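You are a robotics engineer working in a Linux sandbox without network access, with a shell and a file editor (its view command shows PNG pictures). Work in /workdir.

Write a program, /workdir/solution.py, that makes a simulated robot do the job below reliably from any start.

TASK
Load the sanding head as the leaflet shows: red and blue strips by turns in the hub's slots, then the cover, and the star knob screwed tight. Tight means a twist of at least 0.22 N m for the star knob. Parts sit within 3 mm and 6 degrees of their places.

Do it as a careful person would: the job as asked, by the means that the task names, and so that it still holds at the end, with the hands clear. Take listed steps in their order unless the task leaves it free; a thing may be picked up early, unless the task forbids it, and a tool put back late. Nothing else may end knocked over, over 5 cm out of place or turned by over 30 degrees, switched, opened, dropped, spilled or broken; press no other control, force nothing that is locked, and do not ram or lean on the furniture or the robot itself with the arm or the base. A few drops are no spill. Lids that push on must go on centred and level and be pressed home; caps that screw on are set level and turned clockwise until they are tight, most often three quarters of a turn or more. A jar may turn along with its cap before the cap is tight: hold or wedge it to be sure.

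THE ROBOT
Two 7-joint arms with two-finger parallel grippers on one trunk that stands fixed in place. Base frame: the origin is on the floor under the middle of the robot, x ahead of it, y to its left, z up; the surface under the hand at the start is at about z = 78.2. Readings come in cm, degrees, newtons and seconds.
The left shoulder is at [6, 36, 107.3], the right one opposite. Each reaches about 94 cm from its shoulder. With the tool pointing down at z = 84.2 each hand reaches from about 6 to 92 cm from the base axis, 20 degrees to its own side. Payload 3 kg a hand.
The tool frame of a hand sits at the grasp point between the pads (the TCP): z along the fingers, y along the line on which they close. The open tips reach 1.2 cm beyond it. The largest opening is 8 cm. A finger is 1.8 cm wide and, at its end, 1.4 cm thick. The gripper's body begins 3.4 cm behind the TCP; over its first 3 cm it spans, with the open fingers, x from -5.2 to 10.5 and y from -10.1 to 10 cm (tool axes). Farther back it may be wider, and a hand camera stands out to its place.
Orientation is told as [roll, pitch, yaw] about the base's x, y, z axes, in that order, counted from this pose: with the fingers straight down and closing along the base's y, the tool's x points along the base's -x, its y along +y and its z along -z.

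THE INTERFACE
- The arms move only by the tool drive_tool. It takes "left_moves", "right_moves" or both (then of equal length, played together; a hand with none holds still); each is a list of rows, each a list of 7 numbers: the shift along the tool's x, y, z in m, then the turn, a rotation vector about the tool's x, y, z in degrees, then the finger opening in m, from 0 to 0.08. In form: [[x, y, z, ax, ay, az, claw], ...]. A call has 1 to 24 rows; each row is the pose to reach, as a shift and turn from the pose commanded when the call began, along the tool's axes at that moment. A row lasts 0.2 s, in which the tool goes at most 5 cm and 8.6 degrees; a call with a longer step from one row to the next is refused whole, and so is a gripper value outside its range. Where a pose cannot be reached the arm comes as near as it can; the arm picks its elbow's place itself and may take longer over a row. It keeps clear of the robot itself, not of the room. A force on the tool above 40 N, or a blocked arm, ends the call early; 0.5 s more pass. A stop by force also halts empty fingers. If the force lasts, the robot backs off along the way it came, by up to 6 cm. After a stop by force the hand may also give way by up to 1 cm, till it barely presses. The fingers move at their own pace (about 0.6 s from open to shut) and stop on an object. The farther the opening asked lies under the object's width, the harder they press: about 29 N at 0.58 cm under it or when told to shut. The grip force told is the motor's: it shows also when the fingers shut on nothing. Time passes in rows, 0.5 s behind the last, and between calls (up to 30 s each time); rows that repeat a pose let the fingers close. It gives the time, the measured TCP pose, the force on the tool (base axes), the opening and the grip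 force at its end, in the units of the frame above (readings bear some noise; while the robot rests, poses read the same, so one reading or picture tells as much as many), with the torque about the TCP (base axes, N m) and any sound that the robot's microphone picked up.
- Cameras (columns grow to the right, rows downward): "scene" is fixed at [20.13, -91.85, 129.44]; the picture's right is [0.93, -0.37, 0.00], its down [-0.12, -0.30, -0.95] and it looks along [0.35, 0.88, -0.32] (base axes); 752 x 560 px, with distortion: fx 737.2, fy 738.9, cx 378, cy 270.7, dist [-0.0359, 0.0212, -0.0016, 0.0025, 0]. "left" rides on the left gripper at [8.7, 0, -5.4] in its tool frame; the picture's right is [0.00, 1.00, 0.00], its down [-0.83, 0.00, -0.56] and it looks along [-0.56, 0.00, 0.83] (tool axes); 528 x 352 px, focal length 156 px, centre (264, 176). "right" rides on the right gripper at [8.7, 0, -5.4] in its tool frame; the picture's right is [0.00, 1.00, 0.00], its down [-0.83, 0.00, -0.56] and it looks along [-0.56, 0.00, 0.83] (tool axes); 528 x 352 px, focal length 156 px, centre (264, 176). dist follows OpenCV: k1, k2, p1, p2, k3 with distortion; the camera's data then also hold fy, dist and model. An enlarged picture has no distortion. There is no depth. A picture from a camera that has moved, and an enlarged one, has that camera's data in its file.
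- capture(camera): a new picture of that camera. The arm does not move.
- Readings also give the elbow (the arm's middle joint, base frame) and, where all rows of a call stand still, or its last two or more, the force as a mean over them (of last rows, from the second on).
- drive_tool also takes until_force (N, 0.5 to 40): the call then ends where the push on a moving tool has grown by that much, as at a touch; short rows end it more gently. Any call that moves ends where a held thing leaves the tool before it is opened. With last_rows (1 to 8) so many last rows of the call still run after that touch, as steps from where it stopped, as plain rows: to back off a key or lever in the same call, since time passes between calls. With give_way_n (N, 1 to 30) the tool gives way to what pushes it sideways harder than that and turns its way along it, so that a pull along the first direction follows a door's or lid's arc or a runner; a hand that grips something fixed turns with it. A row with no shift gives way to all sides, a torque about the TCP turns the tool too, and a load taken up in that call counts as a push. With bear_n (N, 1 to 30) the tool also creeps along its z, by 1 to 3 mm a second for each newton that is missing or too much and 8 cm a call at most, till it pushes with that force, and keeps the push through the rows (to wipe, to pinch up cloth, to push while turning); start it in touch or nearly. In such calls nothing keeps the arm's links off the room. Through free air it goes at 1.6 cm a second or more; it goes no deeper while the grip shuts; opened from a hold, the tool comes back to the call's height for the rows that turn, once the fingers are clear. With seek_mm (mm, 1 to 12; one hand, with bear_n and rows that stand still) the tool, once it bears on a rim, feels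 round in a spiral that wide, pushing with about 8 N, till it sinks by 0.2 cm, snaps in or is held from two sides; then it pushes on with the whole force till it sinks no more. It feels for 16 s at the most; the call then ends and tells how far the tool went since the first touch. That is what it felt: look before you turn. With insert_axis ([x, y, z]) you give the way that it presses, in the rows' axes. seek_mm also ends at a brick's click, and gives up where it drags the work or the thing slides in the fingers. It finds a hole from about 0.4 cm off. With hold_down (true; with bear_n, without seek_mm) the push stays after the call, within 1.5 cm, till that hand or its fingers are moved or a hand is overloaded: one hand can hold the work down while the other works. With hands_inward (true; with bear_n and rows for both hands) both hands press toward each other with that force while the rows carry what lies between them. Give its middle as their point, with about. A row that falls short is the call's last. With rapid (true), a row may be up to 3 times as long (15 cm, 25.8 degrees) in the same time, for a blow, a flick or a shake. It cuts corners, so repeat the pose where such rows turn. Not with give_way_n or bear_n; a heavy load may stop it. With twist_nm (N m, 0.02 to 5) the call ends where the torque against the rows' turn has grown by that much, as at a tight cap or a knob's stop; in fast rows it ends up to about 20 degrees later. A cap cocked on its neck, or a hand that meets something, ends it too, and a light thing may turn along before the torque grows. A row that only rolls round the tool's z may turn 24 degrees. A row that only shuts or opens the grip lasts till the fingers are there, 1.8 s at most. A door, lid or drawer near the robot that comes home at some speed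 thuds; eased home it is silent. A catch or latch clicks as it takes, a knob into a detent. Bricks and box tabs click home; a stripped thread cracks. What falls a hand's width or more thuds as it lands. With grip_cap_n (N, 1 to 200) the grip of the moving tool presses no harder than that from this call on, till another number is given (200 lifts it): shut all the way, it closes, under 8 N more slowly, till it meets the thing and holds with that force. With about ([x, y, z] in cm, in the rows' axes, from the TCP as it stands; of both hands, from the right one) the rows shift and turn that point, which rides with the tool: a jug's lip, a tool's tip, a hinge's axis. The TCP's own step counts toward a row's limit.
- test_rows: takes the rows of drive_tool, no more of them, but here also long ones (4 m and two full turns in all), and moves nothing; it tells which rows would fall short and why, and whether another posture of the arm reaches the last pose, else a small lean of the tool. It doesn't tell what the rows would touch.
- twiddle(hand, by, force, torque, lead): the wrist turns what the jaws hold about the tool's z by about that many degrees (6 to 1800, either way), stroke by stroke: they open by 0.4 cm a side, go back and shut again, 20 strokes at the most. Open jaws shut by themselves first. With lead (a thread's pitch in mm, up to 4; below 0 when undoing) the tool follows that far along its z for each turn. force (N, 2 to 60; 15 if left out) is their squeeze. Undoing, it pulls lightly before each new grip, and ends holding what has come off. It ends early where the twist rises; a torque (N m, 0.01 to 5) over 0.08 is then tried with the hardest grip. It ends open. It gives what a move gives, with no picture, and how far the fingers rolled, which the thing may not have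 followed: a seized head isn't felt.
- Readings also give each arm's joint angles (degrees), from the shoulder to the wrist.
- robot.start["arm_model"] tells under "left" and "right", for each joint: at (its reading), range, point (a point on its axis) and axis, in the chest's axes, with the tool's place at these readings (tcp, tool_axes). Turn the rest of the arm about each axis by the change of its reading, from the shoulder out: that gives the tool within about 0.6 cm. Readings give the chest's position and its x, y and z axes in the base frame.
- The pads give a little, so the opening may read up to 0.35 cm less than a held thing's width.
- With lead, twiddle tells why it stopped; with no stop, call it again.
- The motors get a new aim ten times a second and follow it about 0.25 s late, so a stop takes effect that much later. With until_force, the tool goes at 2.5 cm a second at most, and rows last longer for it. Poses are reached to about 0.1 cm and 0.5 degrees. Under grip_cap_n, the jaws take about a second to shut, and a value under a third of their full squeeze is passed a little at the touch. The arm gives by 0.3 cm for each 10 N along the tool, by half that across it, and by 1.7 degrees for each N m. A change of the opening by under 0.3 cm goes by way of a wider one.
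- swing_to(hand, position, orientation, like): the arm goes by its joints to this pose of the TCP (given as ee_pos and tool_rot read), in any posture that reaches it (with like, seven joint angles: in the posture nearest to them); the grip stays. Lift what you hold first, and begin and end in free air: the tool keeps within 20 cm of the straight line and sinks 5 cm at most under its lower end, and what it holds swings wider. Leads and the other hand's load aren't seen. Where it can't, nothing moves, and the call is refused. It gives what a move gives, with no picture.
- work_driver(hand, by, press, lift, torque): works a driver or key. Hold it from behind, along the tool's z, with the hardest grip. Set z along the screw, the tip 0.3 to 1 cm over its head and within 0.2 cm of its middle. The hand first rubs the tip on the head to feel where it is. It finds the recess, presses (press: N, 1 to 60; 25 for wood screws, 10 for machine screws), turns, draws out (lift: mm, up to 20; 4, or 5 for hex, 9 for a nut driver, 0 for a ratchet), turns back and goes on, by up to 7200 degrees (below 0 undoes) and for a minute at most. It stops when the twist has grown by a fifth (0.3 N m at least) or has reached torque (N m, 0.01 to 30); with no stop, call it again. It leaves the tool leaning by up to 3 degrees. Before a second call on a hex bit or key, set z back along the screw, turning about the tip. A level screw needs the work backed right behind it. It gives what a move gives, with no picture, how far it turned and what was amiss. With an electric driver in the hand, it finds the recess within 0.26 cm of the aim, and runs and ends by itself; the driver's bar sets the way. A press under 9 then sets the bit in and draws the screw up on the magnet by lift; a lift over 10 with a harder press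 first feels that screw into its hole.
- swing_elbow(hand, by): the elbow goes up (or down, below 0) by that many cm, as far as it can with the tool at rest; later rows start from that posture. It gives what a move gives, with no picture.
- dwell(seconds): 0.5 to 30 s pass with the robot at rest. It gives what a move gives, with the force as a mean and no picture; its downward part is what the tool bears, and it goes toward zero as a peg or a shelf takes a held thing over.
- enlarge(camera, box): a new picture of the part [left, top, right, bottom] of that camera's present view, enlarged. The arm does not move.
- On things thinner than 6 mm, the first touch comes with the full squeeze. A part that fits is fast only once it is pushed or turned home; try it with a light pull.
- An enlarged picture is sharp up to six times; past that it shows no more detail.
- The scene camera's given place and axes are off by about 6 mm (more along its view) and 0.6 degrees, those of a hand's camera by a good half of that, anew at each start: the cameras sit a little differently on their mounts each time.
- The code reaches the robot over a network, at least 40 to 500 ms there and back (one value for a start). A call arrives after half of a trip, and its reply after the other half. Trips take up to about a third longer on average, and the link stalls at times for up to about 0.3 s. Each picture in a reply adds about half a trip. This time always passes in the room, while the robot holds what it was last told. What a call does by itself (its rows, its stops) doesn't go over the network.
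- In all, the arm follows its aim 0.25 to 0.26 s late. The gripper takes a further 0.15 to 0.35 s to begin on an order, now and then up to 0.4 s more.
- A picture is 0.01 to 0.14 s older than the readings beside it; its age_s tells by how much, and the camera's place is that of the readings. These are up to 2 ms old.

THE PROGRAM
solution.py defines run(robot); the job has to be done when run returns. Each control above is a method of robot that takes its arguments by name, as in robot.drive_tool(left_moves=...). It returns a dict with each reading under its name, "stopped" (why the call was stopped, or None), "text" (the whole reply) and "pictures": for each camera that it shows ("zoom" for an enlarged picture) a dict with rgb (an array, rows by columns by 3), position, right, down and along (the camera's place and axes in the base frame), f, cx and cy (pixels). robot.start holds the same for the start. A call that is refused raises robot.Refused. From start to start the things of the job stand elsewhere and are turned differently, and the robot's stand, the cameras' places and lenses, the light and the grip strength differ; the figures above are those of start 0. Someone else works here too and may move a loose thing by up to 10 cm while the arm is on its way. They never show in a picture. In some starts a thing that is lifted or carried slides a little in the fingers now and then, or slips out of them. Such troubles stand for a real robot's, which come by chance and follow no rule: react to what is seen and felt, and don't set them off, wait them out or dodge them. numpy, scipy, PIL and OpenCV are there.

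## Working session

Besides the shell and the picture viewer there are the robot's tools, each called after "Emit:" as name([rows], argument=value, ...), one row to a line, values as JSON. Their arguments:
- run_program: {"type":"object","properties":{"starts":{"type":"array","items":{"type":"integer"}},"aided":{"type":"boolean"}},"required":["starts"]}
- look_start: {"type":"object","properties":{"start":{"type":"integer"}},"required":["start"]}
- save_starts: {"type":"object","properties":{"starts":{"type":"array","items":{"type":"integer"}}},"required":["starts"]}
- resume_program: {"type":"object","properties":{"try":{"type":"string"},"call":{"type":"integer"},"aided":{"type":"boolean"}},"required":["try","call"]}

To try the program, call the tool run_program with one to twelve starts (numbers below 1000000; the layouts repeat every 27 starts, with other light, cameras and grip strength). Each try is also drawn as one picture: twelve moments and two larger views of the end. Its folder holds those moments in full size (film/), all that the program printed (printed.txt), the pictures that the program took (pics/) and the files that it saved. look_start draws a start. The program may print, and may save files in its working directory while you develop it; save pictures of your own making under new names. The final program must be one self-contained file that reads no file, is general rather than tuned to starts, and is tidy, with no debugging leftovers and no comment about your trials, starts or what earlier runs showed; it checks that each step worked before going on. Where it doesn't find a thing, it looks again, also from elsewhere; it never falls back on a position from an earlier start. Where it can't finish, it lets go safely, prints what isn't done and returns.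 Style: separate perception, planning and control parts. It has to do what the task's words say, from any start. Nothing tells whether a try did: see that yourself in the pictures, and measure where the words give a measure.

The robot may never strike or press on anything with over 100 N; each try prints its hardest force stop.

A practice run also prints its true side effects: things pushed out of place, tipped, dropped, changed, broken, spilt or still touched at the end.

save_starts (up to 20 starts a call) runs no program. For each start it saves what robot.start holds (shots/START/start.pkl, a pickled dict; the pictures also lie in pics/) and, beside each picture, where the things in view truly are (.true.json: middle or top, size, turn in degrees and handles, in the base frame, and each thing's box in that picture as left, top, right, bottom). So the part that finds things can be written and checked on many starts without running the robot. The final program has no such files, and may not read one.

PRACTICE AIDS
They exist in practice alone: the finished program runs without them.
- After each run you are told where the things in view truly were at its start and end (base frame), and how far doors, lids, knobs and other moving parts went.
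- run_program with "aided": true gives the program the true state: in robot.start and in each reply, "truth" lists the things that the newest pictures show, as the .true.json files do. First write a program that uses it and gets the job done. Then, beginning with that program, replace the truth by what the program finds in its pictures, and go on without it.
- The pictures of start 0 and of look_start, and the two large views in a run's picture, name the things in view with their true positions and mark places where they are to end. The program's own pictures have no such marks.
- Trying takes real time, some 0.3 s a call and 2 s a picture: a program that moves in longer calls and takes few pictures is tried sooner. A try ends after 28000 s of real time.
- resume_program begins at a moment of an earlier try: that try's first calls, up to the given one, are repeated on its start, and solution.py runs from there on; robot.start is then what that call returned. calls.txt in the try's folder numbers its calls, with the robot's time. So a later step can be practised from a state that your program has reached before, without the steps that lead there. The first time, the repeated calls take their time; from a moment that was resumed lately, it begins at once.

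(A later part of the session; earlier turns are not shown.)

Emit:
run_program(starts=[54,55,59,62,70,75], aided=false)

```text
start 54: the program ran to its end; ended at 972 s after 292 calls; force stops 0; side effects: none; picture: runs/021_start54/film.png
truly, at the start (base frame, cm): red sanding strip middle [60.3, 25.6, 81.6], turned -90.0 degrees; blue sanding strip middle [64.9, 25.5, 81.6], turned -90.0 degrees; red sanding strip middle [74.1, 25.5, 81.6], turned -90.0 degrees; blue sanding strip middle [69.5, 25.5, 81.6], turned -90.0 degrees; red sanding strip middle [62.6, -5.6, 81.6], turned -105.0 degrees; blue sanding strip middle [78.7, 25.5, 81.6], turned -90.0 degrees; red sanding strip middle [67.0, -6.8, 81.6], turned -105.0 degrees; blue sanding strip middle [58.1, -4.4, 81.6], turned -105.0 degrees; red sanding strip middle [71.5, -8.0, 81.6], turned -105.0 degrees; blue sanding strip middle [75.9, -9.1, 81.6], turned -105.0 degrees; hub cover middle [64.5, 36.3, 79.9], turned -173.0 degrees; star knob middle [58.3, -16.8, 80.4], turned -147.0 degrees; parts board middle [69.5, 30.0, 79.3], turned -90.0 degrees; parts board middle [65.9, -11.1, 79.3], turned -105.0 degrees; slotted hub middle [67.5, 10.0, 83.8], turned -90.0 degrees; speed dial middle [68.9, -36.8, 80.7], turned to 90.0 degrees (shut 0.0, open 180.0)
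truly, at the end (base frame, cm): red sanding strip middle [64.4, 14.3, 84.2], turned 126.0 degrees; blue sanding strip middle [62.5, 11.6, 84.2], turned 162.0 degrees; red sanding strip middle [70.6, 14.3, 84.2], turned 54.0 degrees; blue sanding strip middle [72.6, 11.6, 84.2], turned 18.0 degrees; red sanding strip middle [62.5, 8.4, 84.2], turned -162.0 degrees; blue sanding strip middle [67.5, 15.3, 84.2], turned 90.0 degrees; red sanding strip middle [72.6, 8.3, 84.2], turned -18.0 degrees; blue sanding strip middle [64.4, 5.7, 84.2], turned -126.0 degrees; red sanding strip middle [67.5, 4.7, 84.2], turned -90.0 degrees; blue sanding strip middle [70.6, 5.7, 84.2], turned -54.0 degrees; hub cover middle [67.5, 10.1, 87.6], turned 156.0 degrees; star knob middle [67.5, 10.0, 89.7], turned -173.0 degrees; rough wooden holder middle [63.5, 52.0, 81.4], turned -160.0 degrees; rough wooden holder middle [72.0, 54.0, 81.4], turned -162.0 degrees; speed dial middle [68.9, -36.8, 80.7], turned to 90.0 degrees (shut 0.0, open 180.0); rough wooden holder middle [70.0, 69.0, 81.4], turned -110.0 degrees
truly, parts that move: speed dial turns from 0 (shut) to 180 (open) degrees: 90 at the start, 90 to 90 on the way, 90 at the end; grinder switch slides from 0 (shut) to 12 (open) mm: -0 at the start, -0 to -0 on the way, -0 at the end
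[292] Done: all parts are home, and the star knob is tightened to 0.40 N m.
[292] calls 292 robot s 972.1 real s 1990 cpu 120 MB 304

start 55: the program ran to its end; ended at 959 s after 282 calls; force stops 0; side effects: none; picture: runs/021_start55/film.png
truly, at the start (base frame, cm): red sanding strip middle [69.2, 6.6, 81.6], turned -91.0 degrees; blue sanding strip middle [73.8, 6.5, 81.6], turned -91.0 degrees; red sanding strip middle [83.0, 6.3, 81.6], turned -91.0 degrees; blue sanding strip middle [78.4, 6.4, 81.6], turned -91.0 degrees; red sanding strip middle [71.4, -26.2, 81.6], turned -85.0 degrees; blue sanding strip middle [87.6, 6.3, 81.6], turned -91.0 degrees; red sanding strip middle [76.0, -25.8, 81.6], turned -85.0 degrees; blue sanding strip middle [66.8, -26.6, 81.6], turned -85.0 degrees; red sanding strip middle [80.6, -25.4, 81.6], turned -85.0 degrees; blue sanding strip middle [85.2, -25.0, 81.6], turned -85.0 degrees; hub cover middle [72.8, 15.8, 79.9], turned 29.0 degrees; star knob middle [72.3, -34.0, 80.4], turned -51.0 degrees; rough wooden holder middle [73.5, 32.0, 81.4], turned -160.0 degrees; parts board middle [78.5, 10.9, 79.3], turned -91.0 degrees; parts board middle [76.4, -30.3, 79.3], turned -85.0 degrees; rough wooden holder middle [82.0, 34.0, 81.4], turned -162.0 degrees
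truly, at the end (base frame, cm): red sanding strip middle [74.4, -5.7, 84.2], turned 126.0 degrees; blue sanding strip middle [80.6, -14.3, 84.2], turned -54.0 degrees; red sanding strip middle [72.5, -11.6, 84.2], turned -162.0 degrees; blue sanding strip middle [72.5, -8.3, 84.2], turned 162.0 degrees; red sanding strip middle [77.5, -15.3, 84.2], turned -90.0 degrees; blue sanding strip middle [74.4, -14.3, 84.2], turned -126.0 degrees; red sanding strip middle [82.5, -11.7, 84.2], turned -18.0 degrees; blue sanding strip middle [77.5, -4.7, 84.2], turned 90.0 degrees; red sanding strip middle [80.6, -5.7, 84.2], turned 54.0 degrees; blue sanding strip middle [82.6, -8.4, 84.2], turned 18.0 degrees; hub cover middle [77.6, -9.9, 87.6], turned 57.0 degrees; star knob middle [77.5, -10.0, 89.7], turned -68.0 degrees; rough wooden holder middle [73.5, 32.0, 81.4], turned -160.0 degrees; hand brush middle [77.0, 68.0, 82.1], turned -82.0 degrees; speed dial middle [78.9, -56.8, 80.7], turned to 90.0 degrees (shut 0.0, open 180.0); rough wooden holder middle [80.0, 49.0, 81.4], turned -110.0 degrees
truly, parts that move: speed dial turns from 0 (shut) to 180 (open) degrees: 90 at the start, 90 to 90 on the way, 90 at the end; grinder switch slides from 0 (shut) to 12 (open) mm: -0 at the start, -0 to -0 on the way, -0 at the end
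[282] Done: all parts are home, and the star knob is tightened to 0.36 N m.
[282] calls 282 robot s 958.6 real s 1906 cpu 128 MB 306

start 59: the program ran to its end; ended at 958 s after 291 calls; force stops 0; side effects: none; picture: runs/021_start59/film.png
truly, at the start (base frame, cm): red sanding strip middle [68.6, 21.6, 81.6], turned -86.0 degrees; blue sanding strip middle [73.2, 21.9, 81.6], turned -86.0 degrees; red sanding strip middle [82.4, 22.5, 81.6], turned -86.0 degrees; blue sanding strip middle [77.8, 22.2, 81.6], turned -86.0 degrees; red sanding strip middle [66.1, -12.4, 81.6], turned -93.0 degrees; blue sanding strip middle [87.0, 22.9, 81.6], turned -86.0 degrees; red sanding strip middle [70.7, -12.7, 81.6], turned -93.0 degrees; blue sanding strip middle [61.5, -12.2, 81.6], turned -93.0 degrees; red sanding strip middle [75.3, -12.9, 81.6], turned -93.0 degrees; blue sanding strip middle [79.9, -13.1, 81.6], turned -93.0 degrees; hub cover middle [80.0, 32.1, 79.9], turned 164.0 degrees; star knob middle [71.1, -23.6, 80.4], turned -83.0 degrees; rough wooden holder middle [68.5, 47.0, 81.4], turned -160.0 degrees; parts board middle [70.5, -17.2, 79.3], turned -93.0 degrees; rough wooden holder middle [77.0, 49.0, 81.4], turned -162.0 degrees; parts board middle [77.5, 26.7, 79.3], turned -86.0 degrees
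truly, at the end (base frame, cm): red sanding strip middle [75.6, 9.3, 84.2], turned 54.0 degrees; blue sanding strip middle [67.5, 6.6, 84.2], turned 162.0 degrees; red sanding strip middle [77.6, 3.3, 84.2], turned -18.0 degrees; blue sanding strip middle [77.6, 6.6, 84.2], turned 18.0 degrees; red sanding strip middle [67.5, 3.3, 84.2], turned -162.0 degrees; blue sanding strip middle [72.5, 10.3, 84.2], turned 90.0 degrees; red sanding strip middle [69.4, 9.3, 84.2], turned 126.0 degrees; blue sanding strip middle [69.4, 0.7, 84.2], turned -126.0 degrees; red sanding strip middle [72.5, -0.3, 84.2], turned -90.0 degrees; blue sanding strip middle [75.6, 0.7, 84.2], turned -54.0 degrees; hub cover middle [72.6, 5.0, 87.6], turned 166.0 degrees; star knob middle [72.5, 5.0, 89.7], turned -115.0 degrees; rough wooden holder middle [68.5, 47.0, 81.4], turned -160.0 degrees; speed dial middle [73.9, -41.8, 80.7], turned to 90.0 degrees (shut 0.0, open 180.0); rough wooden holder middle [77.0, 49.0, 81.4], turned -162.0 degrees; rough wooden holder middle [75.0, 64.0, 81.4], turned -110.0 degrees
truly, parts that move: grinder switch slides from 0 (shut) to 12 (open) mm: -0 at the start, -0 to -0 on the way, -0 at the end; speed dial turns from 0 (shut) to 180 (open) degrees: 90 at the start, 90 to 90 on the way, 90 at the end
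[291] Done: all parts are home, and the star knob is tightened to 0.51 N m.
[291] calls 291 robot s 957.5 real s 1826 cpu 120 MB 312

start 62: the program ran to its end; ended at 1019 s after 295 calls; force stops 0; side effects: none; picture: runs/021_start62/film.png
truly, at the start (base frame, cm): red sanding strip middle [57.6, 16.6, 81.6], turned -95.0 degrees; blue sanding strip middle [62.2, 16.1, 81.6], turned -95.0 degrees; red sanding strip middle [71.3, 15.3, 81.6], turned -95.0 degrees; blue sanding strip middle [66.7, 15.7, 81.6], turned -95.0 degrees; red sanding strip middle [62.4, -17.9, 81.6], turned -85.0 degrees; blue sanding strip middle [75.9, 14.8, 81.6], turned -95.0 degrees; red sanding strip middle [67.0, -17.5, 81.6], turned -85.0 degrees; blue sanding strip middle [57.8, -18.4, 81.6], turned -85.0 degrees; red sanding strip middle [71.6, -17.1, 81.6], turned -85.0 degrees; blue sanding strip middle [76.1, -16.6, 81.6], turned -85.0 degrees; hub cover middle [61.4, 28.7, 79.9], turned -27.0 degrees; star knob middle [65.4, -30.3, 80.4], turned 1.0 degrees; parts board middle [67.2, 20.2, 79.3], turned -95.0 degrees; rough wooden holder middle [63.5, 42.0, 81.4], turned -160.0 degrees; rough wooden holder middle [72.0, 44.0, 81.4], turned -162.0 degrees; slotted hub middle [67.5, 0.0, 83.8], turned -90.0 degrees
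truly, at the end (base frame, cm): red sanding strip middle [64.4, 4.3, 84.2], turned 126.0 degrees; blue sanding strip middle [62.5, 1.7, 84.2], turned 162.0 degrees; red sanding strip middle [70.6, 4.3, 84.2], turned 54.0 degrees; blue sanding strip middle [64.4, -4.3, 84.2], turned -126.0 degrees; red sanding strip middle [62.5, -1.6, 84.2], turned -162.0 degrees; blue sanding strip middle [72.6, 1.6, 84.2], turned 18.0 degrees; red sanding strip middle [67.5, -5.3, 84.2], turned -90.0 degrees; blue sanding strip middle [70.6, -4.3, 84.2], turned -54.0 degrees; red sanding strip middle [72.5, -1.6, 84.2], turned -18.0 degrees; blue sanding strip middle [67.5, 5.3, 84.2], turned 90.0 degrees; hub cover middle [67.5, 0.0, 87.6], turned -28.0 degrees; star knob middle [67.5, 0.0, 89.7], turned -7.0 degrees; rough wooden holder middle [63.5, 42.0, 81.4], turned -160.0 degrees; speed dial middle [68.9, -46.8, 80.7], turned to 90.0 degrees (shut 0.0, open 180.0); rough wooden holder middle [70.0, 59.0, 81.4], turned -110.0 degrees; rough wooden holder middle [72.0, 44.0, 81.4], turned -162.0 degrees
truly, parts that move: grinder switch slides from 0 (shut) to 12 (open) mm: -0 at the start, -0 to -0 on the way, -0 at the end; speed dial turns from 0 (shut) to 180 (open) degrees: 90 at the start, 90 to 90 on the way, 90 at the end
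[224] Setback: the star knob is not where it was.
[295] Done: all parts are home, and the star knob is tightened to 0.38 N m.
[295] calls 295 robot s 1018.5 real s 2020 cpu 129 MB 305

start 70: the program ran to its end; ended at 1021 s after 294 calls; force stops 0; side effects: none; picture: runs/021_start70/film.png
truly, at the start (base frame, cm): red sanding strip middle [70.5, 7.1, 81.6], turned -92.0 degrees; blue sanding strip middle [75.1, 6.9, 81.6], turned -92.0 degrees; red sanding strip middle [84.3, 6.5, 81.6], turned -92.0 degrees; blue sanding strip middle [79.7, 6.7, 81.6], turned -92.0 degrees; red sanding strip middle [71.6, -24.9, 81.6], turned -93.0 degrees; blue sanding strip middle [88.9, 6.3, 81.6], turned -92.0 degrees; red sanding strip middle [76.2, -25.1, 81.6], turned -93.0 degrees; blue sanding strip middle [67.0, -24.6, 81.6], turned -93.0 degrees; red sanding strip middle [80.8, -25.3, 81.6], turned -93.0 degrees; blue sanding strip middle [85.4, -25.6, 81.6], turned -93.0 degrees; hub cover middle [82.6, 15.8, 79.9], turned 154.0 degrees; star knob middle [68.6, -39.5, 80.4], turned 132.0 degrees; rough wooden holder middle [73.5, 32.0, 81.4], turned -160.0 degrees; rough wooden holder middle [82.0, 34.0, 81.4], turned -162.0 degrees; parts board middle [76.0, -29.6, 79.3], turned -93.0 degrees; parts board middle [79.9, 11.2, 79.3], turned -92.0 degrees
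truly, at the end (base frame, cm): red sanding strip middle [74.8, -5.5, 84.2], turned 123.0 degrees; blue sanding strip middle [77.9, -4.7, 84.2], turned 87.0 degrees; red sanding strip middle [72.5, -11.4, 84.2], turned -165.0 degrees; blue sanding strip middle [72.7, -8.1, 84.2], turned 159.0 degrees; red sanding strip middle [81.0, -5.9, 84.2], turned 51.0 degrees; blue sanding strip middle [74.3, -14.1, 84.2], turned -129.0 degrees; red sanding strip middle [77.4, -15.3, 84.2], turned -93.0 degrees; blue sanding strip middle [82.7, -8.6, 84.2], turned 15.0 degrees; red sanding strip middle [82.6, -11.9, 84.2], turned -21.0 degrees; blue sanding strip middle [80.5, -14.4, 84.2], turned -57.0 degrees; hub cover middle [77.7, -10.0, 87.6], turned 77.0 degrees; star knob middle [77.6, -10.0, 89.7], turned 100.0 degrees; rough wooden holder middle [73.5, 32.0, 81.4], turned -160.0 degrees; rough wooden holder middle [80.0, 49.0, 81.4], turned -110.0 degrees
truly, parts that move: grinder switch slides from 0 (shut) to 12 (open) mm: -0 at the start, -0 to -0 on the way, -0 at the end; speed dial turns from 0 (shut) to 180 (open) degrees: 90 at the start, 90 to 90 on the way, 90 at the end
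[294] Done: all parts are home, and the star knob is tightened to 0.53 N m.
[294] calls 294 robot s 1021.4 real s 2061 cpu 123 MB 319

start 75: the program ran to its end; ended at 1138 s after 326 calls; force stops 0; side effects: none; picture: runs/021_start75/film.png
truly, at the start (base frame, cm): red sanding strip middle [69.5, 13.6, 81.6], turned -89.0 degrees; blue sanding strip middle [74.1, 13.7, 81.6], turned -89.0 degrees; red sanding strip middle [83.3, 13.8, 81.6], turned -89.0 degrees; blue sanding strip middle [78.7, 13.8, 81.6], turned -89.0 degrees; red sanding strip middle [71.8, -20.2, 81.6], turned -87.0 degrees; blue sanding strip middle [87.9, 13.9, 81.6], turned -89.0 degrees; red sanding strip middle [76.4, -20.0, 81.6], turned -87.0 degrees; blue sanding strip middle [67.2, -20.4, 81.6], turned -87.0 degrees; red sanding strip middle [81.0, -19.8, 81.6], turned -87.0 degrees; blue sanding strip middle [85.6, -19.6, 81.6], turned -87.0 degrees; hub cover middle [76.1, 25.6, 79.9], turned -134.0 degrees; star knob middle [79.2, -27.4, 80.4], turned -31.0 degrees; parts board middle [76.6, -24.5, 79.3], turned -87.0 degrees; slotted hub middle [77.5, 0.0, 83.8], turned -90.0 degrees; grinder switch middle [89.8, -44.6, 85.0], slid to -0.0 (shut 0.0, open 1.2); rough wooden holder middle [97.5, -23.1, 84.1], turned -82.0 degrees
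truly, at the end (base frame, cm): red sanding strip middle [81.3, 1.3, 84.2], turned 38.0 degrees; blue sanding strip middle [78.5, 3.1, 84.2], turned 74.0 degrees; red sanding strip middle [81.5, -4.9, 84.2], turned -34.0 degrees; blue sanding strip middle [82.4, -1.8, 84.2], turned 2.0 degrees; red sanding strip middle [71.8, -2.2, 84.2], turned -178.0 degrees; blue sanding strip middle [72.7, 1.0, 84.2], turned 146.0 degrees; red sanding strip middle [75.3, 3.0, 84.2], turned 110.0 degrees; blue sanding strip middle [73.0, -5.3, 84.2], turned -142.0 degrees; red sanding strip middle [75.7, -7.1, 84.2], turned -106.0 degrees; blue sanding strip middle [78.9, -6.9, 84.2], turned -70.0 degrees; hub cover middle [77.1, -1.9, 87.6], turned -134.0 degrees; star knob middle [77.1, -2.0, 89.7], turned -67.0 degrees; rough wooden holder middle [73.5, 42.0, 81.4], turned -160.0 degrees
truly, parts that move: grinder switch slides from 0 (shut) to 12 (open) mm: -0 at the start, -0 to -0 on the way, -0 at the end; speed dial turns from 0 (shut) to 180 (open) degrees: 90 at the start, 90 to 90 on the way, 90 at the end
[190] Setback: the fingers did not close on the blue strip.
[326] Done: all parts are home, and the star knob is tightened to 0.41 N m.
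[326] calls 326 robot s 1137.6 real s 2196 cpu 134 MB 309
```

```bash
cd /workdir && cat lg.sh; W=230 ./lg.sh 021_start75 160 215
```

```text
#!/bin/bash
# lg.sh run from to [pattern]
awk -F'[][ ]' -v a=$2 -v b=$3 '$2>=a && $2<=b' runs/$1/log.txt | grep -E "${4:-.}" | sed -E 's/ t[0-9]+ r[0-9]+\]/]/; s/ +/ /g; s/glide<//; s/stopped in row/STOP/; s/\((right|left) hand\): //; s/true yaw/T/' | cut -c1-${W:-170}
[160] #57 track_load blue [82.5 1.7 90.28] yaw 18.0 tilt 0.3 (0.99 0.98 1.00) moved 0.07 0.3
[160] #58 track_hub hub [77.46 0. 86.77] yaw -90.2 tilt 0.0 (1.00 1.00 1.00) moved 0.04 0.1
[161] insert<put l 2 [82.85, 1.85, 91.39] e [-0.08 0.12 0.01] w 0.61 F [-0.7, 0.0, -0.3] M [0.02, -0.03, 0.0] q7 56 elb 115 
[162] feel<lower<insert l 24 [82.92, 1.7, 89.43] e [-0.01 -0.03 3.75] w 0.59 F [-3.0, 2.0, 0.0] M [0.09, 0.08, -0.07] q7 56 elb 114 STOP 11 the force on the to 
[163] open_to<let_go<transfer l 1 [83.01, 1.63, 89.42] e [ 0.09 -0.07 -0.01] w 1.69 F [-1.0, 0.7, -0.3] M [-0.02, -0.01, 0.06] q7 57 elb 114 
[164] withdraw<let_go l 5 [82.97, 1.78, 93.94] e [-0.02 0.1 0.02] w 1.69 F [-0.1, 0.9, -0.6] M [0.03, 0.01, -0.03] q7 55 elb 116 
[165] #59 check_seat blue [82.52 1.65 84.25] yaw 18.1 tilt 0.0 (0.99 0.97 1.00) moved 0.02 0.3
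[165] PLAN #60 right w5.2 c3.0 blue [ 85.63 -19.73 81.56] yaw -87.8 tilt 0.2 -> 1 lean 10/10 spare 2.8/3.0 roll 56/30 2s
[166] travel<park l 24 [45.67, 45.71, 104.58] e [-0.06 0.09 0.38] w 1.69 F [0.0, 0.4, 0.4] M [0.01, 0.02, 0.02] q7 17 elb 140 
[167] travel<park l 4 [42.03, 50.0, 104.13] e [ 0.03 0. -0.07] w 1.69 F [-0.1, 0.5, -0.5] M [-0.03, 0.01, 0.01] q7 16 elb 139 
[168] travel<transfer r 24 [85.73, -19.85, 91.35] e [ 0.11 -0.12 0.02] w 6.11 F [0.0, -0.2, -0.3] M [0.04, -0.01, 0.03] q7 15 elb 118 
[169] travel<transfer r 2 [85.53, -19.93, 88.18] e [-0.09 -0.2 0.07] w 6.11 F [0.1, -0.3, -0.2] M [0.01, 0.0, 0.0] q7 15 elb 117 
[170] #61 sight blue [ 85.49 -19.7 81.56] yaw -87.5 tilt 0.2 (0.98 0.92 1.00) moved 0.15 0.4
[171] feel<close_on<pick r 14 [85.45, -19.42, 83.41] e [-0.03 0.28 -0.2 ] w 6.11 F [0.5, 0.9, -0.3] M [-0.03, 0.03, -0.03] q7 16 elb 115 
[172] open_to<close_on<pick r 1 [85.47, -19.43, 83.46] e [ 0.02 -0.01 0.05] w 5.13 F [-0.2, 0.3, -0.1] M [-0.02, 0.01, -0.03] q7 16 elb 115 
[173] rise<pick r 4 [85.5, -19.47, 85.97] e [ 0.03 -0.04 0.11] w 5.13 F [-0.6, 0.2, -1.2] M [0.0, 0.03, 0.0] q7 17 elb 116 
[174] travel<put r 11 [80.84, -4.13, 92.24] e [0.25 0.17 0.09] w 5.13 F [0.2, 0.0, -0.6] M [0.03, -0.02, 0.01] q7 -7 elb 118 
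[175] #62 track_load blue [80.85 -4.18 90.35] yaw -54.0 tilt 1.2 (0.95 0.96 0.95) moved 0.09 0.9
[175] #63 track_hub hub [77.52 -0.1 86.79] yaw -90.3 tilt 0.1 (0.99 0.98 1.00) moved 0.11 0.1
[176] insert<put r 2 [80.52, -4.42, 91.54] e [ 0. -0.02 0.03] w 5.13 F [0.2, 0.3, -0.5] M [-0.03, 0.0, 0.01] q7 -6 elb 119 
[177] feel<lower<insert r 13 [80.47, -4.37, 90.74] e [-0.05 0.03 1.89] w 5.13 F [5.5, 2.2, -0.9] M [0.08, -0.17, -0.13] q7 -5 elb 119 STOP 8 the force on the to 
[178] insert<put<transfer r 2 [80.77, -4.72, 88.11] e [ 0.3 -0.35 -2.63] w 5.13 F [2.6, 6.6, 5.5] M [0.12, -0.06, -0.26] q7 -11 elb 117 
[179] feel<lower<insert r 1 [80.76, -4.73, 88.11] e [-0.01 -0.01 0. ] w 5.13 F [2.0, 6.2, 6.2] M [0.14, -0.11, -0.25] q7 -11 elb 117 
[180] open_to<let_go<transfer r 1 [80.76, -4.73, 88.12] e [0. 0. 0.01] w 6.13 F [-0.5, -0.4, 0.3] M [0.01, -0.01, 0.02] q7 -11 elb 117 
[181] withdraw<let_go r 5 [80.73, -5.04, 92.24] e [-0.06 -0.27 -0.38] w 6.12 F [-0.5, 0.8, 0.5] M [-0.02, -0.07, 0.0] q7 -12 elb 118 
[182] #64 check_seat blue [80.63 -4.46 84.05] yaw -55.2 tilt 0.4 (0.66 0.47 0.90) moved 0.21 1.1
[182] PLAN #65 left w5.2 c3.0 blue [87.98 13.8 81.53] yaw -88.8 tilt 0.2 -> 7 lean 20/20 spare 1.8/6.4 roll -68/54 2s
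[183] travel<park r 24 [44.02, -47.53, 104.23] e [0.09 0.22 0.03] w 6.12 F [0.8, 0.2, -0.5] M [-0.02, 0.02, 0.04] q7 -23 elb 139 
[184] travel<park r 3 [41.84, -49.95, 104.1] e [-0.16 0.05 -0.1 ] w 6.12 F [-0.3, 0.4, -0.2] M [-0.02, 0.01, -0.03] q7 -23 elb 139 
[185] travel<transfer l 24 [88.04, 13.71, 97.61] e [ 0.07 -0.09 -0.1 ] w 6.1 F [-0.2, -0.6, 0.7] M [0.04, 0.01, -0.02] q7 26 elb 118 
[186] travel<transfer l 4 [88.0, 13.69, 87.6] e [ 0.03 -0.11 -0.48] w 6.1 F [0.8, -0.3, -0.3] M [-0.01, -0.03, -0.02] q7 26 elb 114 
[187] #66 sight blue [88.03 13.9 81.55] yaw -89.3 tilt 0.1 (0.97 0.91 0.94) moved 0.12 0.5
[188] feel<close_on<pick l 13 [87.93, 14.09, 84.14] e [-0.1 0.19 0.54] w 6.1 F [-0.4, 0.4, -0.3] M [-0.01, 0.01, -0.03] q7 26 elb 112 
[189] open_to<let_go<close_on l 1 [87.93, 14.1, 84.14] e [0. 0.01 0. ] w 6.1 F [-0.5, -0.3, 0.5] M [-0.01, 0.02, 0.01] q7 26 elb 112 
[190] withdraw<let_go l 5 [87.97, 14.22, 88.55] e [ 0.04 0.12 -0.09] w 6.1 F [0.8, -0.4, -0.2] M [0.02, 0.0, -0.01] q7 25 elb 115 
[190] >>> Setback: the fingers did not close on the blue strip.
[191] travel<wide_views l 11 [80.59, 7.85, 101.18] e [ 0.06 -0.08 -0.02] w 8.0 F [0.3, -0.5, -0.1] M [0.01, -0.01, -0.01] q7 30 elb 125 
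[193] travel<wide_views l 8 [80.38, 19.83, 101.27] e [-0.15 -0.1 0.07] w 8.0 F [0.0, -0.4, 0.2] M [0.0, -0.03, -0.01] q7 20 elb 129 
[195] travel<wide_views l 8 [80.53, 32.03, 101.17] e [-0. 0.1 -0.03] w 8.0 F [0.3, 0.5, 0.9] M [-0.02, -0.01, -0.02] q7 8 elb 130 
[197] travel<wide_views l 9 [67.66, 31.74, 99.1] e [ 0.13 -0.19 -0.1 ] w 8.0 F [0.5, -0.3, 0.7] M [0.0, 0.02, 0.0] q7 7 elb 135 
[199] travel<wide_views l 7 [67.78, 19.73, 99.34] e [ 0.25 -0.2 0.14] w 8.0 F [-0.4, -0.2, 0.0] M [-0.01, 0.01, -0.01] q7 19 elb 134 
[201] travel<wide_views l 7 [67.13, 8.17, 99.08] e [-0.4 0.24 -0.12] w 8.0 F [0.6, 0.3, 0.2] M [-0.02, 0.01, -0.01] q7 30 elb 132 
[202] #67 places 2 [(0.43, 88.0, 14.4, 81.7)]
[203] travel<close_views l 15 [85.96, 16.63, 88.42] e [-0.03 0.12 -0.1 ] w 8.0 F [0.6, 0.1, 0.0] M [0.01, -0.01, 0.05] q7 62 elb 114 
[205] travel<close_views l 21 [84.67, 12.28, 88.6] e [-0. -0.11 0.14] w 8.0 F [0.2, 0.0, 0.0] M [-0.06, 0.01, 0.04] q7 -38 elb 114 
[207] travel<close_views l 21 [88.74, 11.57, 89.52] e [-0.03 0.02 -0.07] w 8.0 F [-0.6, -0.8, 0.5] M [-0.02, -0.01, 0.01] q7 -139 elb 112 
[208] #68 recognise
[208] #69 recognise blue [88.01 14.26 82.75] yaw -167.3 tilt 89.3 (0.56 0.58 0.85) moved 0.03 3.5
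[208] #70 recognise blue [87.99 14.27 82.77] yaw -159.8 tilt 88.8 (0.54 0.60 0.85) moved 0.02 0.7
[208] #71 recognise blue [87.99 14.27 82.77] yaw -159.5 tilt 88.7 (0.55 0.60 0.84) moved 0.00 0.0
[208] #72 recognise+ blue [87.79 14.24 82.34] yaw -166.2 tilt 89.1 (0.60 0.57 0.89) moved 0.46 0.5
[209] travel<park l 24 [49.11, 44.4, 104.23] e [ 0.45 -0.12 0.03] w 8.0 F [-0.2, -0.2, 0.1] M [0.04, 0.04, 0.02] q7 -124 elb 139 
[210] travel<park l 5 [41.87, 50.13, 104.13] e [-0.13 0.13 -0.07] w 8.0 F [-0.4, 0.0, -0.3] M [-0.02, -0.01, -0.01] q7 -119 elb 138 
[211] travel<wide_views r 24 [80.59, -8.17, 101.4] e [ 0.06 -0.1 0.2 ] w 7.99 F [-0.1, 1.1, -0.1] M [0.0, 0.02, -0.01] q7 32 elb 125 
[213] travel<wide_views r 7 [80.66, -20.4, 101.05] e [ 0.13 -0.33 -0.15] w 7.99 F [-0.6, -0.4, -0.2] M [0.03, -0.05, -0.01] q7 24 elb 128 
[215] travel<wide_views r 7 [80.46, -31.85, 101.11] e [-0.07 0.22 -0.09] w 7.99 F [0.2, 0.5, 0.1] M [0.03, -0.02, -0.04] q7 13 elb 130 
```

View /workdir/runs/021_start75/film.png

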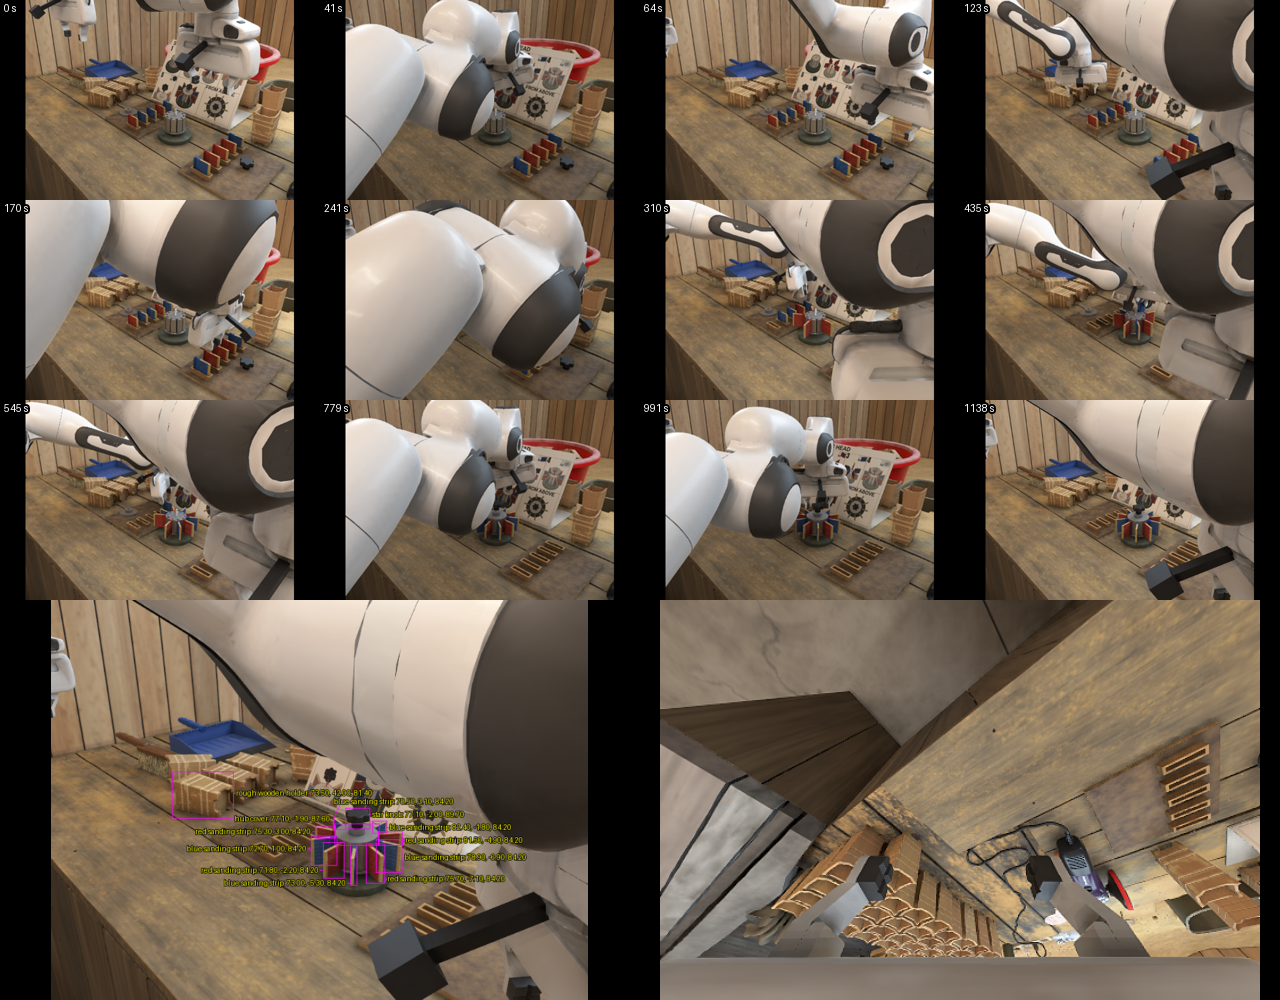

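```bash
cd /workdir && W=200 ./lg.sh 021_start75 220 326 | grep -v 'wide_views\|close_views\|park'
```

```text
[222] #73 places 2 [(0.25, 87.5, 13.9, 83.2)]
[230] #74 recognise
[230] #75 recognise blue [88.2 14.29 82.35] yaw 15.7 tilt 90.4 (0.62 0.53 0.90) moved 0.34 1.7
[230] #76 recognise blue [88.08 13.89 81.99] yaw -89.4 tilt 3.9 (0.61 0.64 0.89) moved 0.22 2.5
[230] #77 recognise blue [88.04 13.91 81.54] yaw -89.3 tilt 0.3 (0.98 0.91 0.98) moved 0.45 3.6
[230] PLAN #78 left w5.2 c3.0 blue [88.04 13.91 81.54] yaw -89.3 tilt 0.3 -> 7 lean 20/20 spare 1.6/6.4 roll -67/54 1s
[231] travel<transfer l 10 [88.06, 13.67, 87.97] e [ 0.01 -0.22 -0.12] w 6.1 F [-0.5, 0.8, -0.5] M [0.01, -0.04, 0.0] q7 26 elb 114 
[232] #79 sight blue [88.03 13.9 81.54] yaw -89.3 tilt 0.4 (0.98 0.92 0.97) moved 0.01 0.2
[233] feel<close_on<pick l 14 [88.05, 13.96, 83.6] e [0.01 0.05 0.01] w 6.1 F [0.0, 0.3, 0.3] M [0.04, -0.02, 0.02] q7 27 elb 111 
[234] open_to<close_on<pick l 1 [88.05, 13.96, 83.62] e [0. 0. 0.02] w 5.16 F [-1.2, -0.5, -0.2] M [-0.01, 0.0, 0.01] q7 27 elb 111 
[235] rise<pick l 4 [87.95, 13.74, 86.1] e [-0.1 -0.22 0.08] w 5.16 F [0.0, -0.4, -1.4] M [0.01, -0.01, -0.01] q7 27 elb 113 
[236] travel<put l 24 [72.53, 1.92, 92.35] e [0.07 0.36 0.02] w 5.16 F [-0.3, 0.0, -0.6] M [0.0, 0.01, -0.02] q7 -76 elb 121 
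[237] travel<put l 1 [72.53, 1.49, 92.34] e [ 0.07 -0.07 0.01] w 5.16 F [0.4, 0.5, -0.1] M [0.01, -0.03, 0.02] q7 -76 elb 121 
[238] #80 track_load blue [72.5 1.49 90.3 ] yaw 161.8 tilt 0.1 (0.96 0.97 0.96) moved 0.04 0.2
[238] #81 track_hub hub [77.54 -0.42 86.8 ] yaw -90.3 tilt 0.0 (0.98 0.98 1.00) moved 0.32 0.0
[239] insert<put l 2 [72.45, 1.4, 91.72] e [-0.02 0.13 0.03] w 5.16 F [1.1, 0.1, -1.0] M [0.01, 0.01, 0.01] q7 -76 elb 120 
[240] feel<lower<insert l 13 [72.53, 1.24, 88.94] e [ 0.06 -0.03 -0.15] w 5.16 F [1.1, 3.7, 0.1] M [0.15, -0.08, 0.07] q7 -76 elb 119 
[241] open_to<let_go<transfer l 1 [72.49, 1.12, 88.96] e [-0.04 -0.12 0.02] w 6.13 F [1.2, 0.0, -0.2] M [0.03, 0.01, -0.01] q7 -76 elb 119 
[242] withdraw<let_go l 5 [72.45, 1.04, 93.49] e [-0.05 -0.08 0.03] w 6.13 F [-0.3, -0.3, -0.3] M [0.01, 0.04, 0.0] q7 -75 elb 121 
[243] #82 check_seat blue [72.49 1.25 84.23] yaw 161.4 tilt 0.5 (0.99 0.91 0.99) moved 0.03 0.6
[249] #83 track_hub hub [77.52 -0.43 86.79] yaw -90.3 tilt 0.0 (1.00 1.00 1.00) moved 0.02 0.0
[249] #84 check_seat red [77.5 -5.74 84.22] yaw -90.3 tilt 0.6 (0.88 0.87 0.99) moved 0.03 0.6
[249] #85 check_seat blue [80.61 -4.74 84.21] yaw -54.5 tilt 0.5 (0.93 0.84 0.98) moved 0.05 0.5
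[249] #86 check_seat red [82.57 -2.11 84.19] yaw -18.4 tilt 0.2 (0.88 0.80 0.99) moved 0.06 0.2
[249] #87 check_seat blue [82.57 1.2 84.22] yaw 17.6 tilt 0.6 (0.94 0.88 0.99) moved 0.04 0.6
[249] #88 check_seat red [80.68 3.84 84.23] yaw 53.8 tilt 0.7 (0.92 0.88 1.00) moved 0.04 0.7
[249] #89 check_seat blue [77.56 4.88 84.22] yaw 89.6 tilt 0.7 (0.92 0.90 0.93) moved 0.03 0.7
[249] #90 check_seat red [74.45 3.88 84.2 ] yaw 125.7 tilt 0.6 (0.86 0.86 1.00) moved 0.06 0.6
[249] #91 check_seat blue [72.49 1.24 84.18] yaw 161.8 tilt 0.5 (0.97 0.89 0.99) moved 0.07 0.5
[249] #92 check_seat red [72.47 -2.06 84.21] yaw -162.8 tilt 0.4 (0.88 0.84 0.99) moved 0.04 0.6
[249] #93 check_seat blue [74.41 -4.73 84.24] yaw -126.3 tilt 0.5 (0.94 0.90 0.97) moved 0.03 0.5
[249] PLAN #94 left w2.8 c0.0 cove [76.03 25.64 79.91] yaw 180.0 tilt 0.1 -> 10 lean 10/10 spare 12.2/3.9 roll 1/-41 0s
[250] travel<transfer l 24 [76.02, 25.66, 85.66] e [-0.01 0.02 0.13] w 4.19 F [0.2, -0.6, 0.9] M [0.02, 0.0, -0.01] q7 -24 elb 125 
[251] #95 sight cove [76.15 25.63 79.9 ] yaw -45.4 tilt 0.2 (1.00 0.92 0.99) moved 0.12 0.4
[252] feel<close_on<pick l 14 [76.24, 25.64, 80.99] e [ 0.09 0. -0.04] w 4.19 F [0.4, 1.0, 0.8] M [0.01, -0.01, 0.03] q7 -24 elb 122 
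[253] open_to<close_on<pick l 1 [76.26, 25.65, 81.01] e [0.02 0.01 0.02] w 2.72 F [-0.2, -0.2, -0.3] M [0.01, 0.06, 0.01] q7 -24 elb 122 
[254] rise<pick l 3 [76.19, 25.69, 83.35] e [-0.07 0.04 -0.06] w 2.72 F [1.0, -0.3, -0.1] M [-0.01, -0.02, -0.03] q7 -25 elb 124 
[255] travel<put l 15 [77.5, -0.52, 92.46] e [-0.08 -0.06 0.05] w 2.72 F [-0.1, -0.1, 0.1] M [0.01, 0.05, -0.01] q7 7 elb 120 
[256] #96 track_load cove [77.42 -0.48 91.38] yaw -30.3 tilt 0.1 (1.00 1.00 0.81) moved 0.04 0.2
[256] #97 track_hub hub [77.54 -0.44 86.79] yaw -90.3 tilt 0.0 (1.00 1.00 1.00) moved 0.03 0.0
[257] insert<put l 2 [77.7, -0.43, 91.72] e [ 0.1 0.08 -0.06] w 2.72 F [-0.1, -0.7, -0.4] M [0.03, 0.02, 0.0] q7 7 elb 119 
[258] feel<lower<insert l 17 [77.53, -0.4, 88.7] e [-0.07 0.11 0.32] w 2.72 F [-0.4, 0.5, 3.5] M [-0.11, 0.02, 0.0] q7 7 elb 118 
[259] open_to<let_go<transfer l 1 [77.52, -0.4, 88.7] e [-0.01 0. 0. ] w 4.24 F [-0.5, 0.0, -0.6] M [-0.02, 0.0, 0.02] q7 7 elb 118 
[260] withdraw<let_go l 5 [77.65, -0.54, 92.78] e [ 0.12 -0.15 -0.42] w 4.24 F [0.2, 0.3, 0.4] M [-0.03, -0.03, -0.02] q7 6 elb 120 
[261] #98 check_seat cove [77.46 -0.35 87.6 ] yaw -90.9 tilt 0.3 (0.98 0.88 0.99) moved 0.12 0.6
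[267] #99 track_hub cove [77.47 -0.37 87.58] yaw -90.7 tilt 0.3 (0.98 0.85 1.00) moved 0.03 0.2
[267] #100 check_seat cove [77.47 -0.38 87.58] yaw -90.4 tilt 0.3 (0.97 0.85 1.00) moved 0.02 0.3
[267] PLAN #101 right w3.5 c0.0 star [ 79.21 -27.48 80.33] yaw -31.7 tilt 0.3 -> 11 lean 10/10 spare 9.8/4.3 roll 18/41 1s
[270] travel<transfer r 24 [79.11, -27.65, 85.53] e [-0.07 -0.17 -0.2 ] w 5.41 F [0.3, 0.0, 0.0] M [-0.01, 0.0, 0.02] q7 -16 elb 124 
[271] #102 sight star [ 79.11 -27.44 80.36] yaw 28.5 tilt 0.3 (0.96 0.89 0.99) moved 0.11 0.3
[272] feel<close_on<pick r 13 [79.12, -27.37, 81.44] e [0.03 0.08 0.18] w 5.41 F [0.6, -0.1, -0.1] M [0.01, 0.0, 0.01] q7 -16 elb 122 
[273] open_to<close_on<pick r 1 [79.12, -27.37, 81.44] e [0. 0. 0.] w 3.5 F [0.8, 0.5, 0.5] M [0.03, -0.03, -0.02] q7 -16 elb 122 
[274] rise<pick r 4 [79.04, -27.34, 83.94] e [-0.08 0.03 0.1 ] w 3.5 F [0.1, -0.5, -0.1] M [0.0, -0.03, 0.03] q7 -17 elb 123 
[275] travel<put r 16 [77.49, -0.19, 93.0] e [-0.01 0.17 0.12] w 3.5 F [1.2, 0.9, 0.2] M [-0.02, 0.02, -0.03] q7 4 elb 121 
[276] #103 track_load star [77.5 -0.28 91.92] yaw 29.3 tilt 1.2 (0.71 0.75 1.00) moved 0.08 1.1
[276] #104 track_hub cove [77.53 -0.48 87.6 ] yaw -90.3 tilt 0.2 (0.96 0.91 1.00) moved 0.12 0.1
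[277] insert<put r 2 [77.51, -0.55, 92.14] e [ 0.01 -0.14 -0.09] w 3.5 F [0.3, -0.3, -0.9] M [0.02, -0.04, -0.02] q7 3 elb 120 
[278] feel<lower<insert r 13 [77.64, -0.42, 91.67] e [ 0.14 -0.01 1.24] w 3.5 F [-0.7, 0.3, -0.2] M [-0.01, -0.02, 0.0] q7 2 elb 120 STOP 7 the force on the to 
[279] insert<put<transfer r 2 [77.56, -0.43, 91.49] e [-0.08 -0.01 -0.18] w 3.49 F [1.9, 1.3, -0.8] M [-0.06, 0.17, -0.03] q7 3 elb 120 STOP 2 it sank and bears a 
[280] feel<lower<insert r 9 [77.56, -0.43, 91.48] e [ 0.06 -0.02 1.05] w 3.49 F [0.9, 0.0, 0.1] M [-0.02, 0.05, 0.06] q7 3 elb 120 STOP 5 the force on the to 
[281] feel<holds_fast<put r 11 [77.56, -0.43, 91.48] e [ 0. 0. -0.9] w 3.49 F [1.5, 0.4, 0.3] M [-0.03, 0.06, -0.05] q7 3 elb 120 STOP 2 the force on the to 
[282] open_to<let_go<transfer r 1 [77.56, -0.43, 91.49] e [0. 0. 0.01] w 5.41 F [-0.2, -0.1, -0.5] M [-0.01, 0.01, 0.02] q7 3 elb 120 
[283] withdraw<let_go r 5 [77.55, -0.54, 96.02] e [-0.03 -0.08 0.03] w 5.41 F [0.0, 0.0, 0.1] M [-0.02, 0.03, 0.01] q7 2 elb 122 
[284] #105 check_seat star [77.56 -0.52 90.42] yaw -90.5 tilt 0.1 (0.94 0.89 1.00) moved 0.13 0.2
[290] #106 track_hub cove [77.55 -0.45 87.57] yaw -91.0 tilt 0.2 (0.96 0.84 1.00) moved 0.04 0.6
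[290] #107 check_seat star [77.6 -0.49 90.36] yaw -90.8 tilt 0.2 (0.91 0.88 1.00) moved 0.08 0.5
[291] travel<screw_tight r 18 [77.57, -0.35, 93.82] e [0.02 0.1 0.06] w 5.41 F [0.5, -0.8, -0.4] M [0.01, 0.03, 0.0] q7 -58 elb 114 
[292] feel<screw_tight r 13 [77.53, -0.39, 91.28] e [-0.02 0.06 0.02] w 5.41 F [-0.2, 0.1, -0.5] M [0.0, -0.03, 0.0] q7 -58 elb 114 
[293] spin_down<screw_tight r 0 [77.59, -0.45, 91.22] e w 5.42 F [-0.2, -0.5, -0.6] M [-0.04, 0.02, 0.0] q7 -19 elb 114 
[294] spin_down<screw_tight r 0 [77.63, -0.53, 91.1] e w 5.42 F [0.3, 0.3, -0.1] M [0.01, 0.0, -0.02] q7 37 elb 113 
[295] spin_down<screw_tight r 0 [77.44, -0.99, 91.13] e w 5.42 F [0.3, -0.5, -0.6] M [-0.06, 0.0, -0.01] q7 -22 elb 114 
[296] spin_down<screw_tight r 0 [77.04, -2.01, 91.0] e w 5.42 F [-0.5, -0.3, 1.6] M [0.02, 0.0, -0.04] q7 104 elb 117 
[297] spin_down<screw_tight r 0 [77.1, -2.0, 91.04] e w 5.43 F [0.1, -0.6, 0.3] M [-0.02, -0.05, -0.02] q7 -45 elb 116 the twist at the wrist rose to the torque asked fo 
[298] open_to<screw_tight r 1 [77.1, -2.0, 91.05] e [0. 0. 0.01] w 3.51 F [-0.8, -0.1, 0.2] M [0.01, -0.01, -0.01] q7 -45 elb 116 
[299] tighten<screw_tight r 8 [77.1, -2.0, 91.04] e [ 0. 0. -0.01] w 3.51 F [-5.6, -2.8, 19.7] M [-0.12, 0.27, 0.03] q7 -45 elb 116 
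[300] tighten<screw_tight r 3 [77.1, -1.99, 91.03] e [ 0. 0.01 -0.01] w 3.51 F [-5.7, -3.2, 20.0] M [-0.12, 0.31, 0.05] q7 -44 elb 116 
[301] tighten<screw_tight r 3 [77.1, -1.99, 91.03] e [0. 0. 0.] w 3.51 F [-9.3, -5.2, 19.0] M [0.04, 0.09, 0.14] q7 -42 elb 116 
[302] tighten<screw_tight r 3 [77.11, -1.99, 91.03] e [0.01 0. 0. ] w 3.51 F [-9.8, -4.8, 18.7] M [0.06, 0.04, 0.16] q7 -40 elb 116 
[303] tighten<screw_tight r 3 [77.11, -1.98, 91.03] e [0. 0.01 0. ] w 3.51 F [-7.7, -5.6, 20.0] M [0.09, 0.13, 0.16] q7 -38 elb 116 
[304] tighten<screw_tight r 3 [77.11, -1.98, 91.02] e [ 0. 0. -0.01] w 3.51 F [-11.7, -5.5, 21.7] M [-0.12, -0.1, 0.15] q7 -36 elb 116 
[305] tighten<screw_tight r 3 [77.11, -1.98, 91.02] e [0. 0. 0.] w 3.51 F [-4.5, -4.5, 19.7] M [0.05, 0.13, 0.24] q7 -34 elb 116 
[306] tighten<screw_tight r 3 [77.11, -1.98, 91.02] e [0. 0. 0.] w 3.51 F [-5.5, -2.6, 20.0] M [0.02, 0.07, 0.23] q7 -32 elb 116 
[307] tighten<screw_tight r 3 [77.11, -1.98, 91.01] e [ 0. 0. -0.01] w 3.51 F [-4.1, -2.0, 20.8] M [0.19, 0.18, 0.27] q7 -30 elb 116 
[308] tighten<screw_tight r 3 [77.11, -1.98, 91.01] e [0. 0. 0.] w 3.51 F [-3.8, -1.9, 20.7] M [0.12, 0.27, 0.23] q7 -28 elb 116 
[309] tighten<screw_tight r 3 [77.11, -1.97, 91.01] e [0. 0.01 0. ] w 3.51 F [-5.7, -1.6, 20.7] M [0.0, 0.02, 0.41] q7 -27 elb 116 
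[310] tighten<screw_tight r 3 [77.12, -1.97, 91.01] e [0.01 0. 0. ] w 3.5 F [-1.8, -1.6, 17.8] M [0.08, -0.11, 0.43] q7 -25 elb 116 
[311] open_to<let_go<screw_tight r 1 [77.13, -2.03, 90.94] e [ 0.01 -0.06 -0.07] w 5.36 F [-0.5, 0.4, -0.2] M [0.0, -0.02, -0.04] q7 -25 elb 116 
[312] withdraw<let_go r 5 [77.15, -2.11, 94.3] e [-0.02 -0.05 -1.14] w 5.36 F [0.5, 1.0, 0.0] M [0.01, 0.0, -0.02] q7 -24 elb 117 
[318] #108 track_hub cove [77.53 -0.34 87.59] yaw -90.8 tilt 0.2 (0.10 0.15 0.60) moved 0.11 0.4
[318] #109 track_hub+ cove [77.07 -1.96 87.56] yaw -90.9 tilt 0.2 (0.74 0.72 0.83) moved 0.74 0.5
[318] #110 check_seat star [77.11 -2.02 89.6 ] yaw -67.5 tilt 0.1 (0.89 0.87 1.00) moved 0.12 7.2
[324] #111 track_hub cove [77.07 -1.97 87.57] yaw -91.5 tilt 0.2 (0.92 0.85 1.00) moved 0.01 1.1
[324] #112 check_seat star [77.12 -2.01 89.61] yaw -67.6 tilt 0.2 (0.84 0.84 1.00) moved 0.11 7.3
[326] >>> Done: all parts are home, and the star knob is tightened to 0.41 N m.
[326] mounts [('left', array([ 0.4 , -0.19, -0.41]), array([-0.28, -0.03, 0.42])), ('right', array([ 0.09, -0.24, -0.02]), array([-0.3 , -0.15, 0.29]))]
[326] >>> calls 326 robot s 1137.6 real s 2196 cpu 134 MB 309
```

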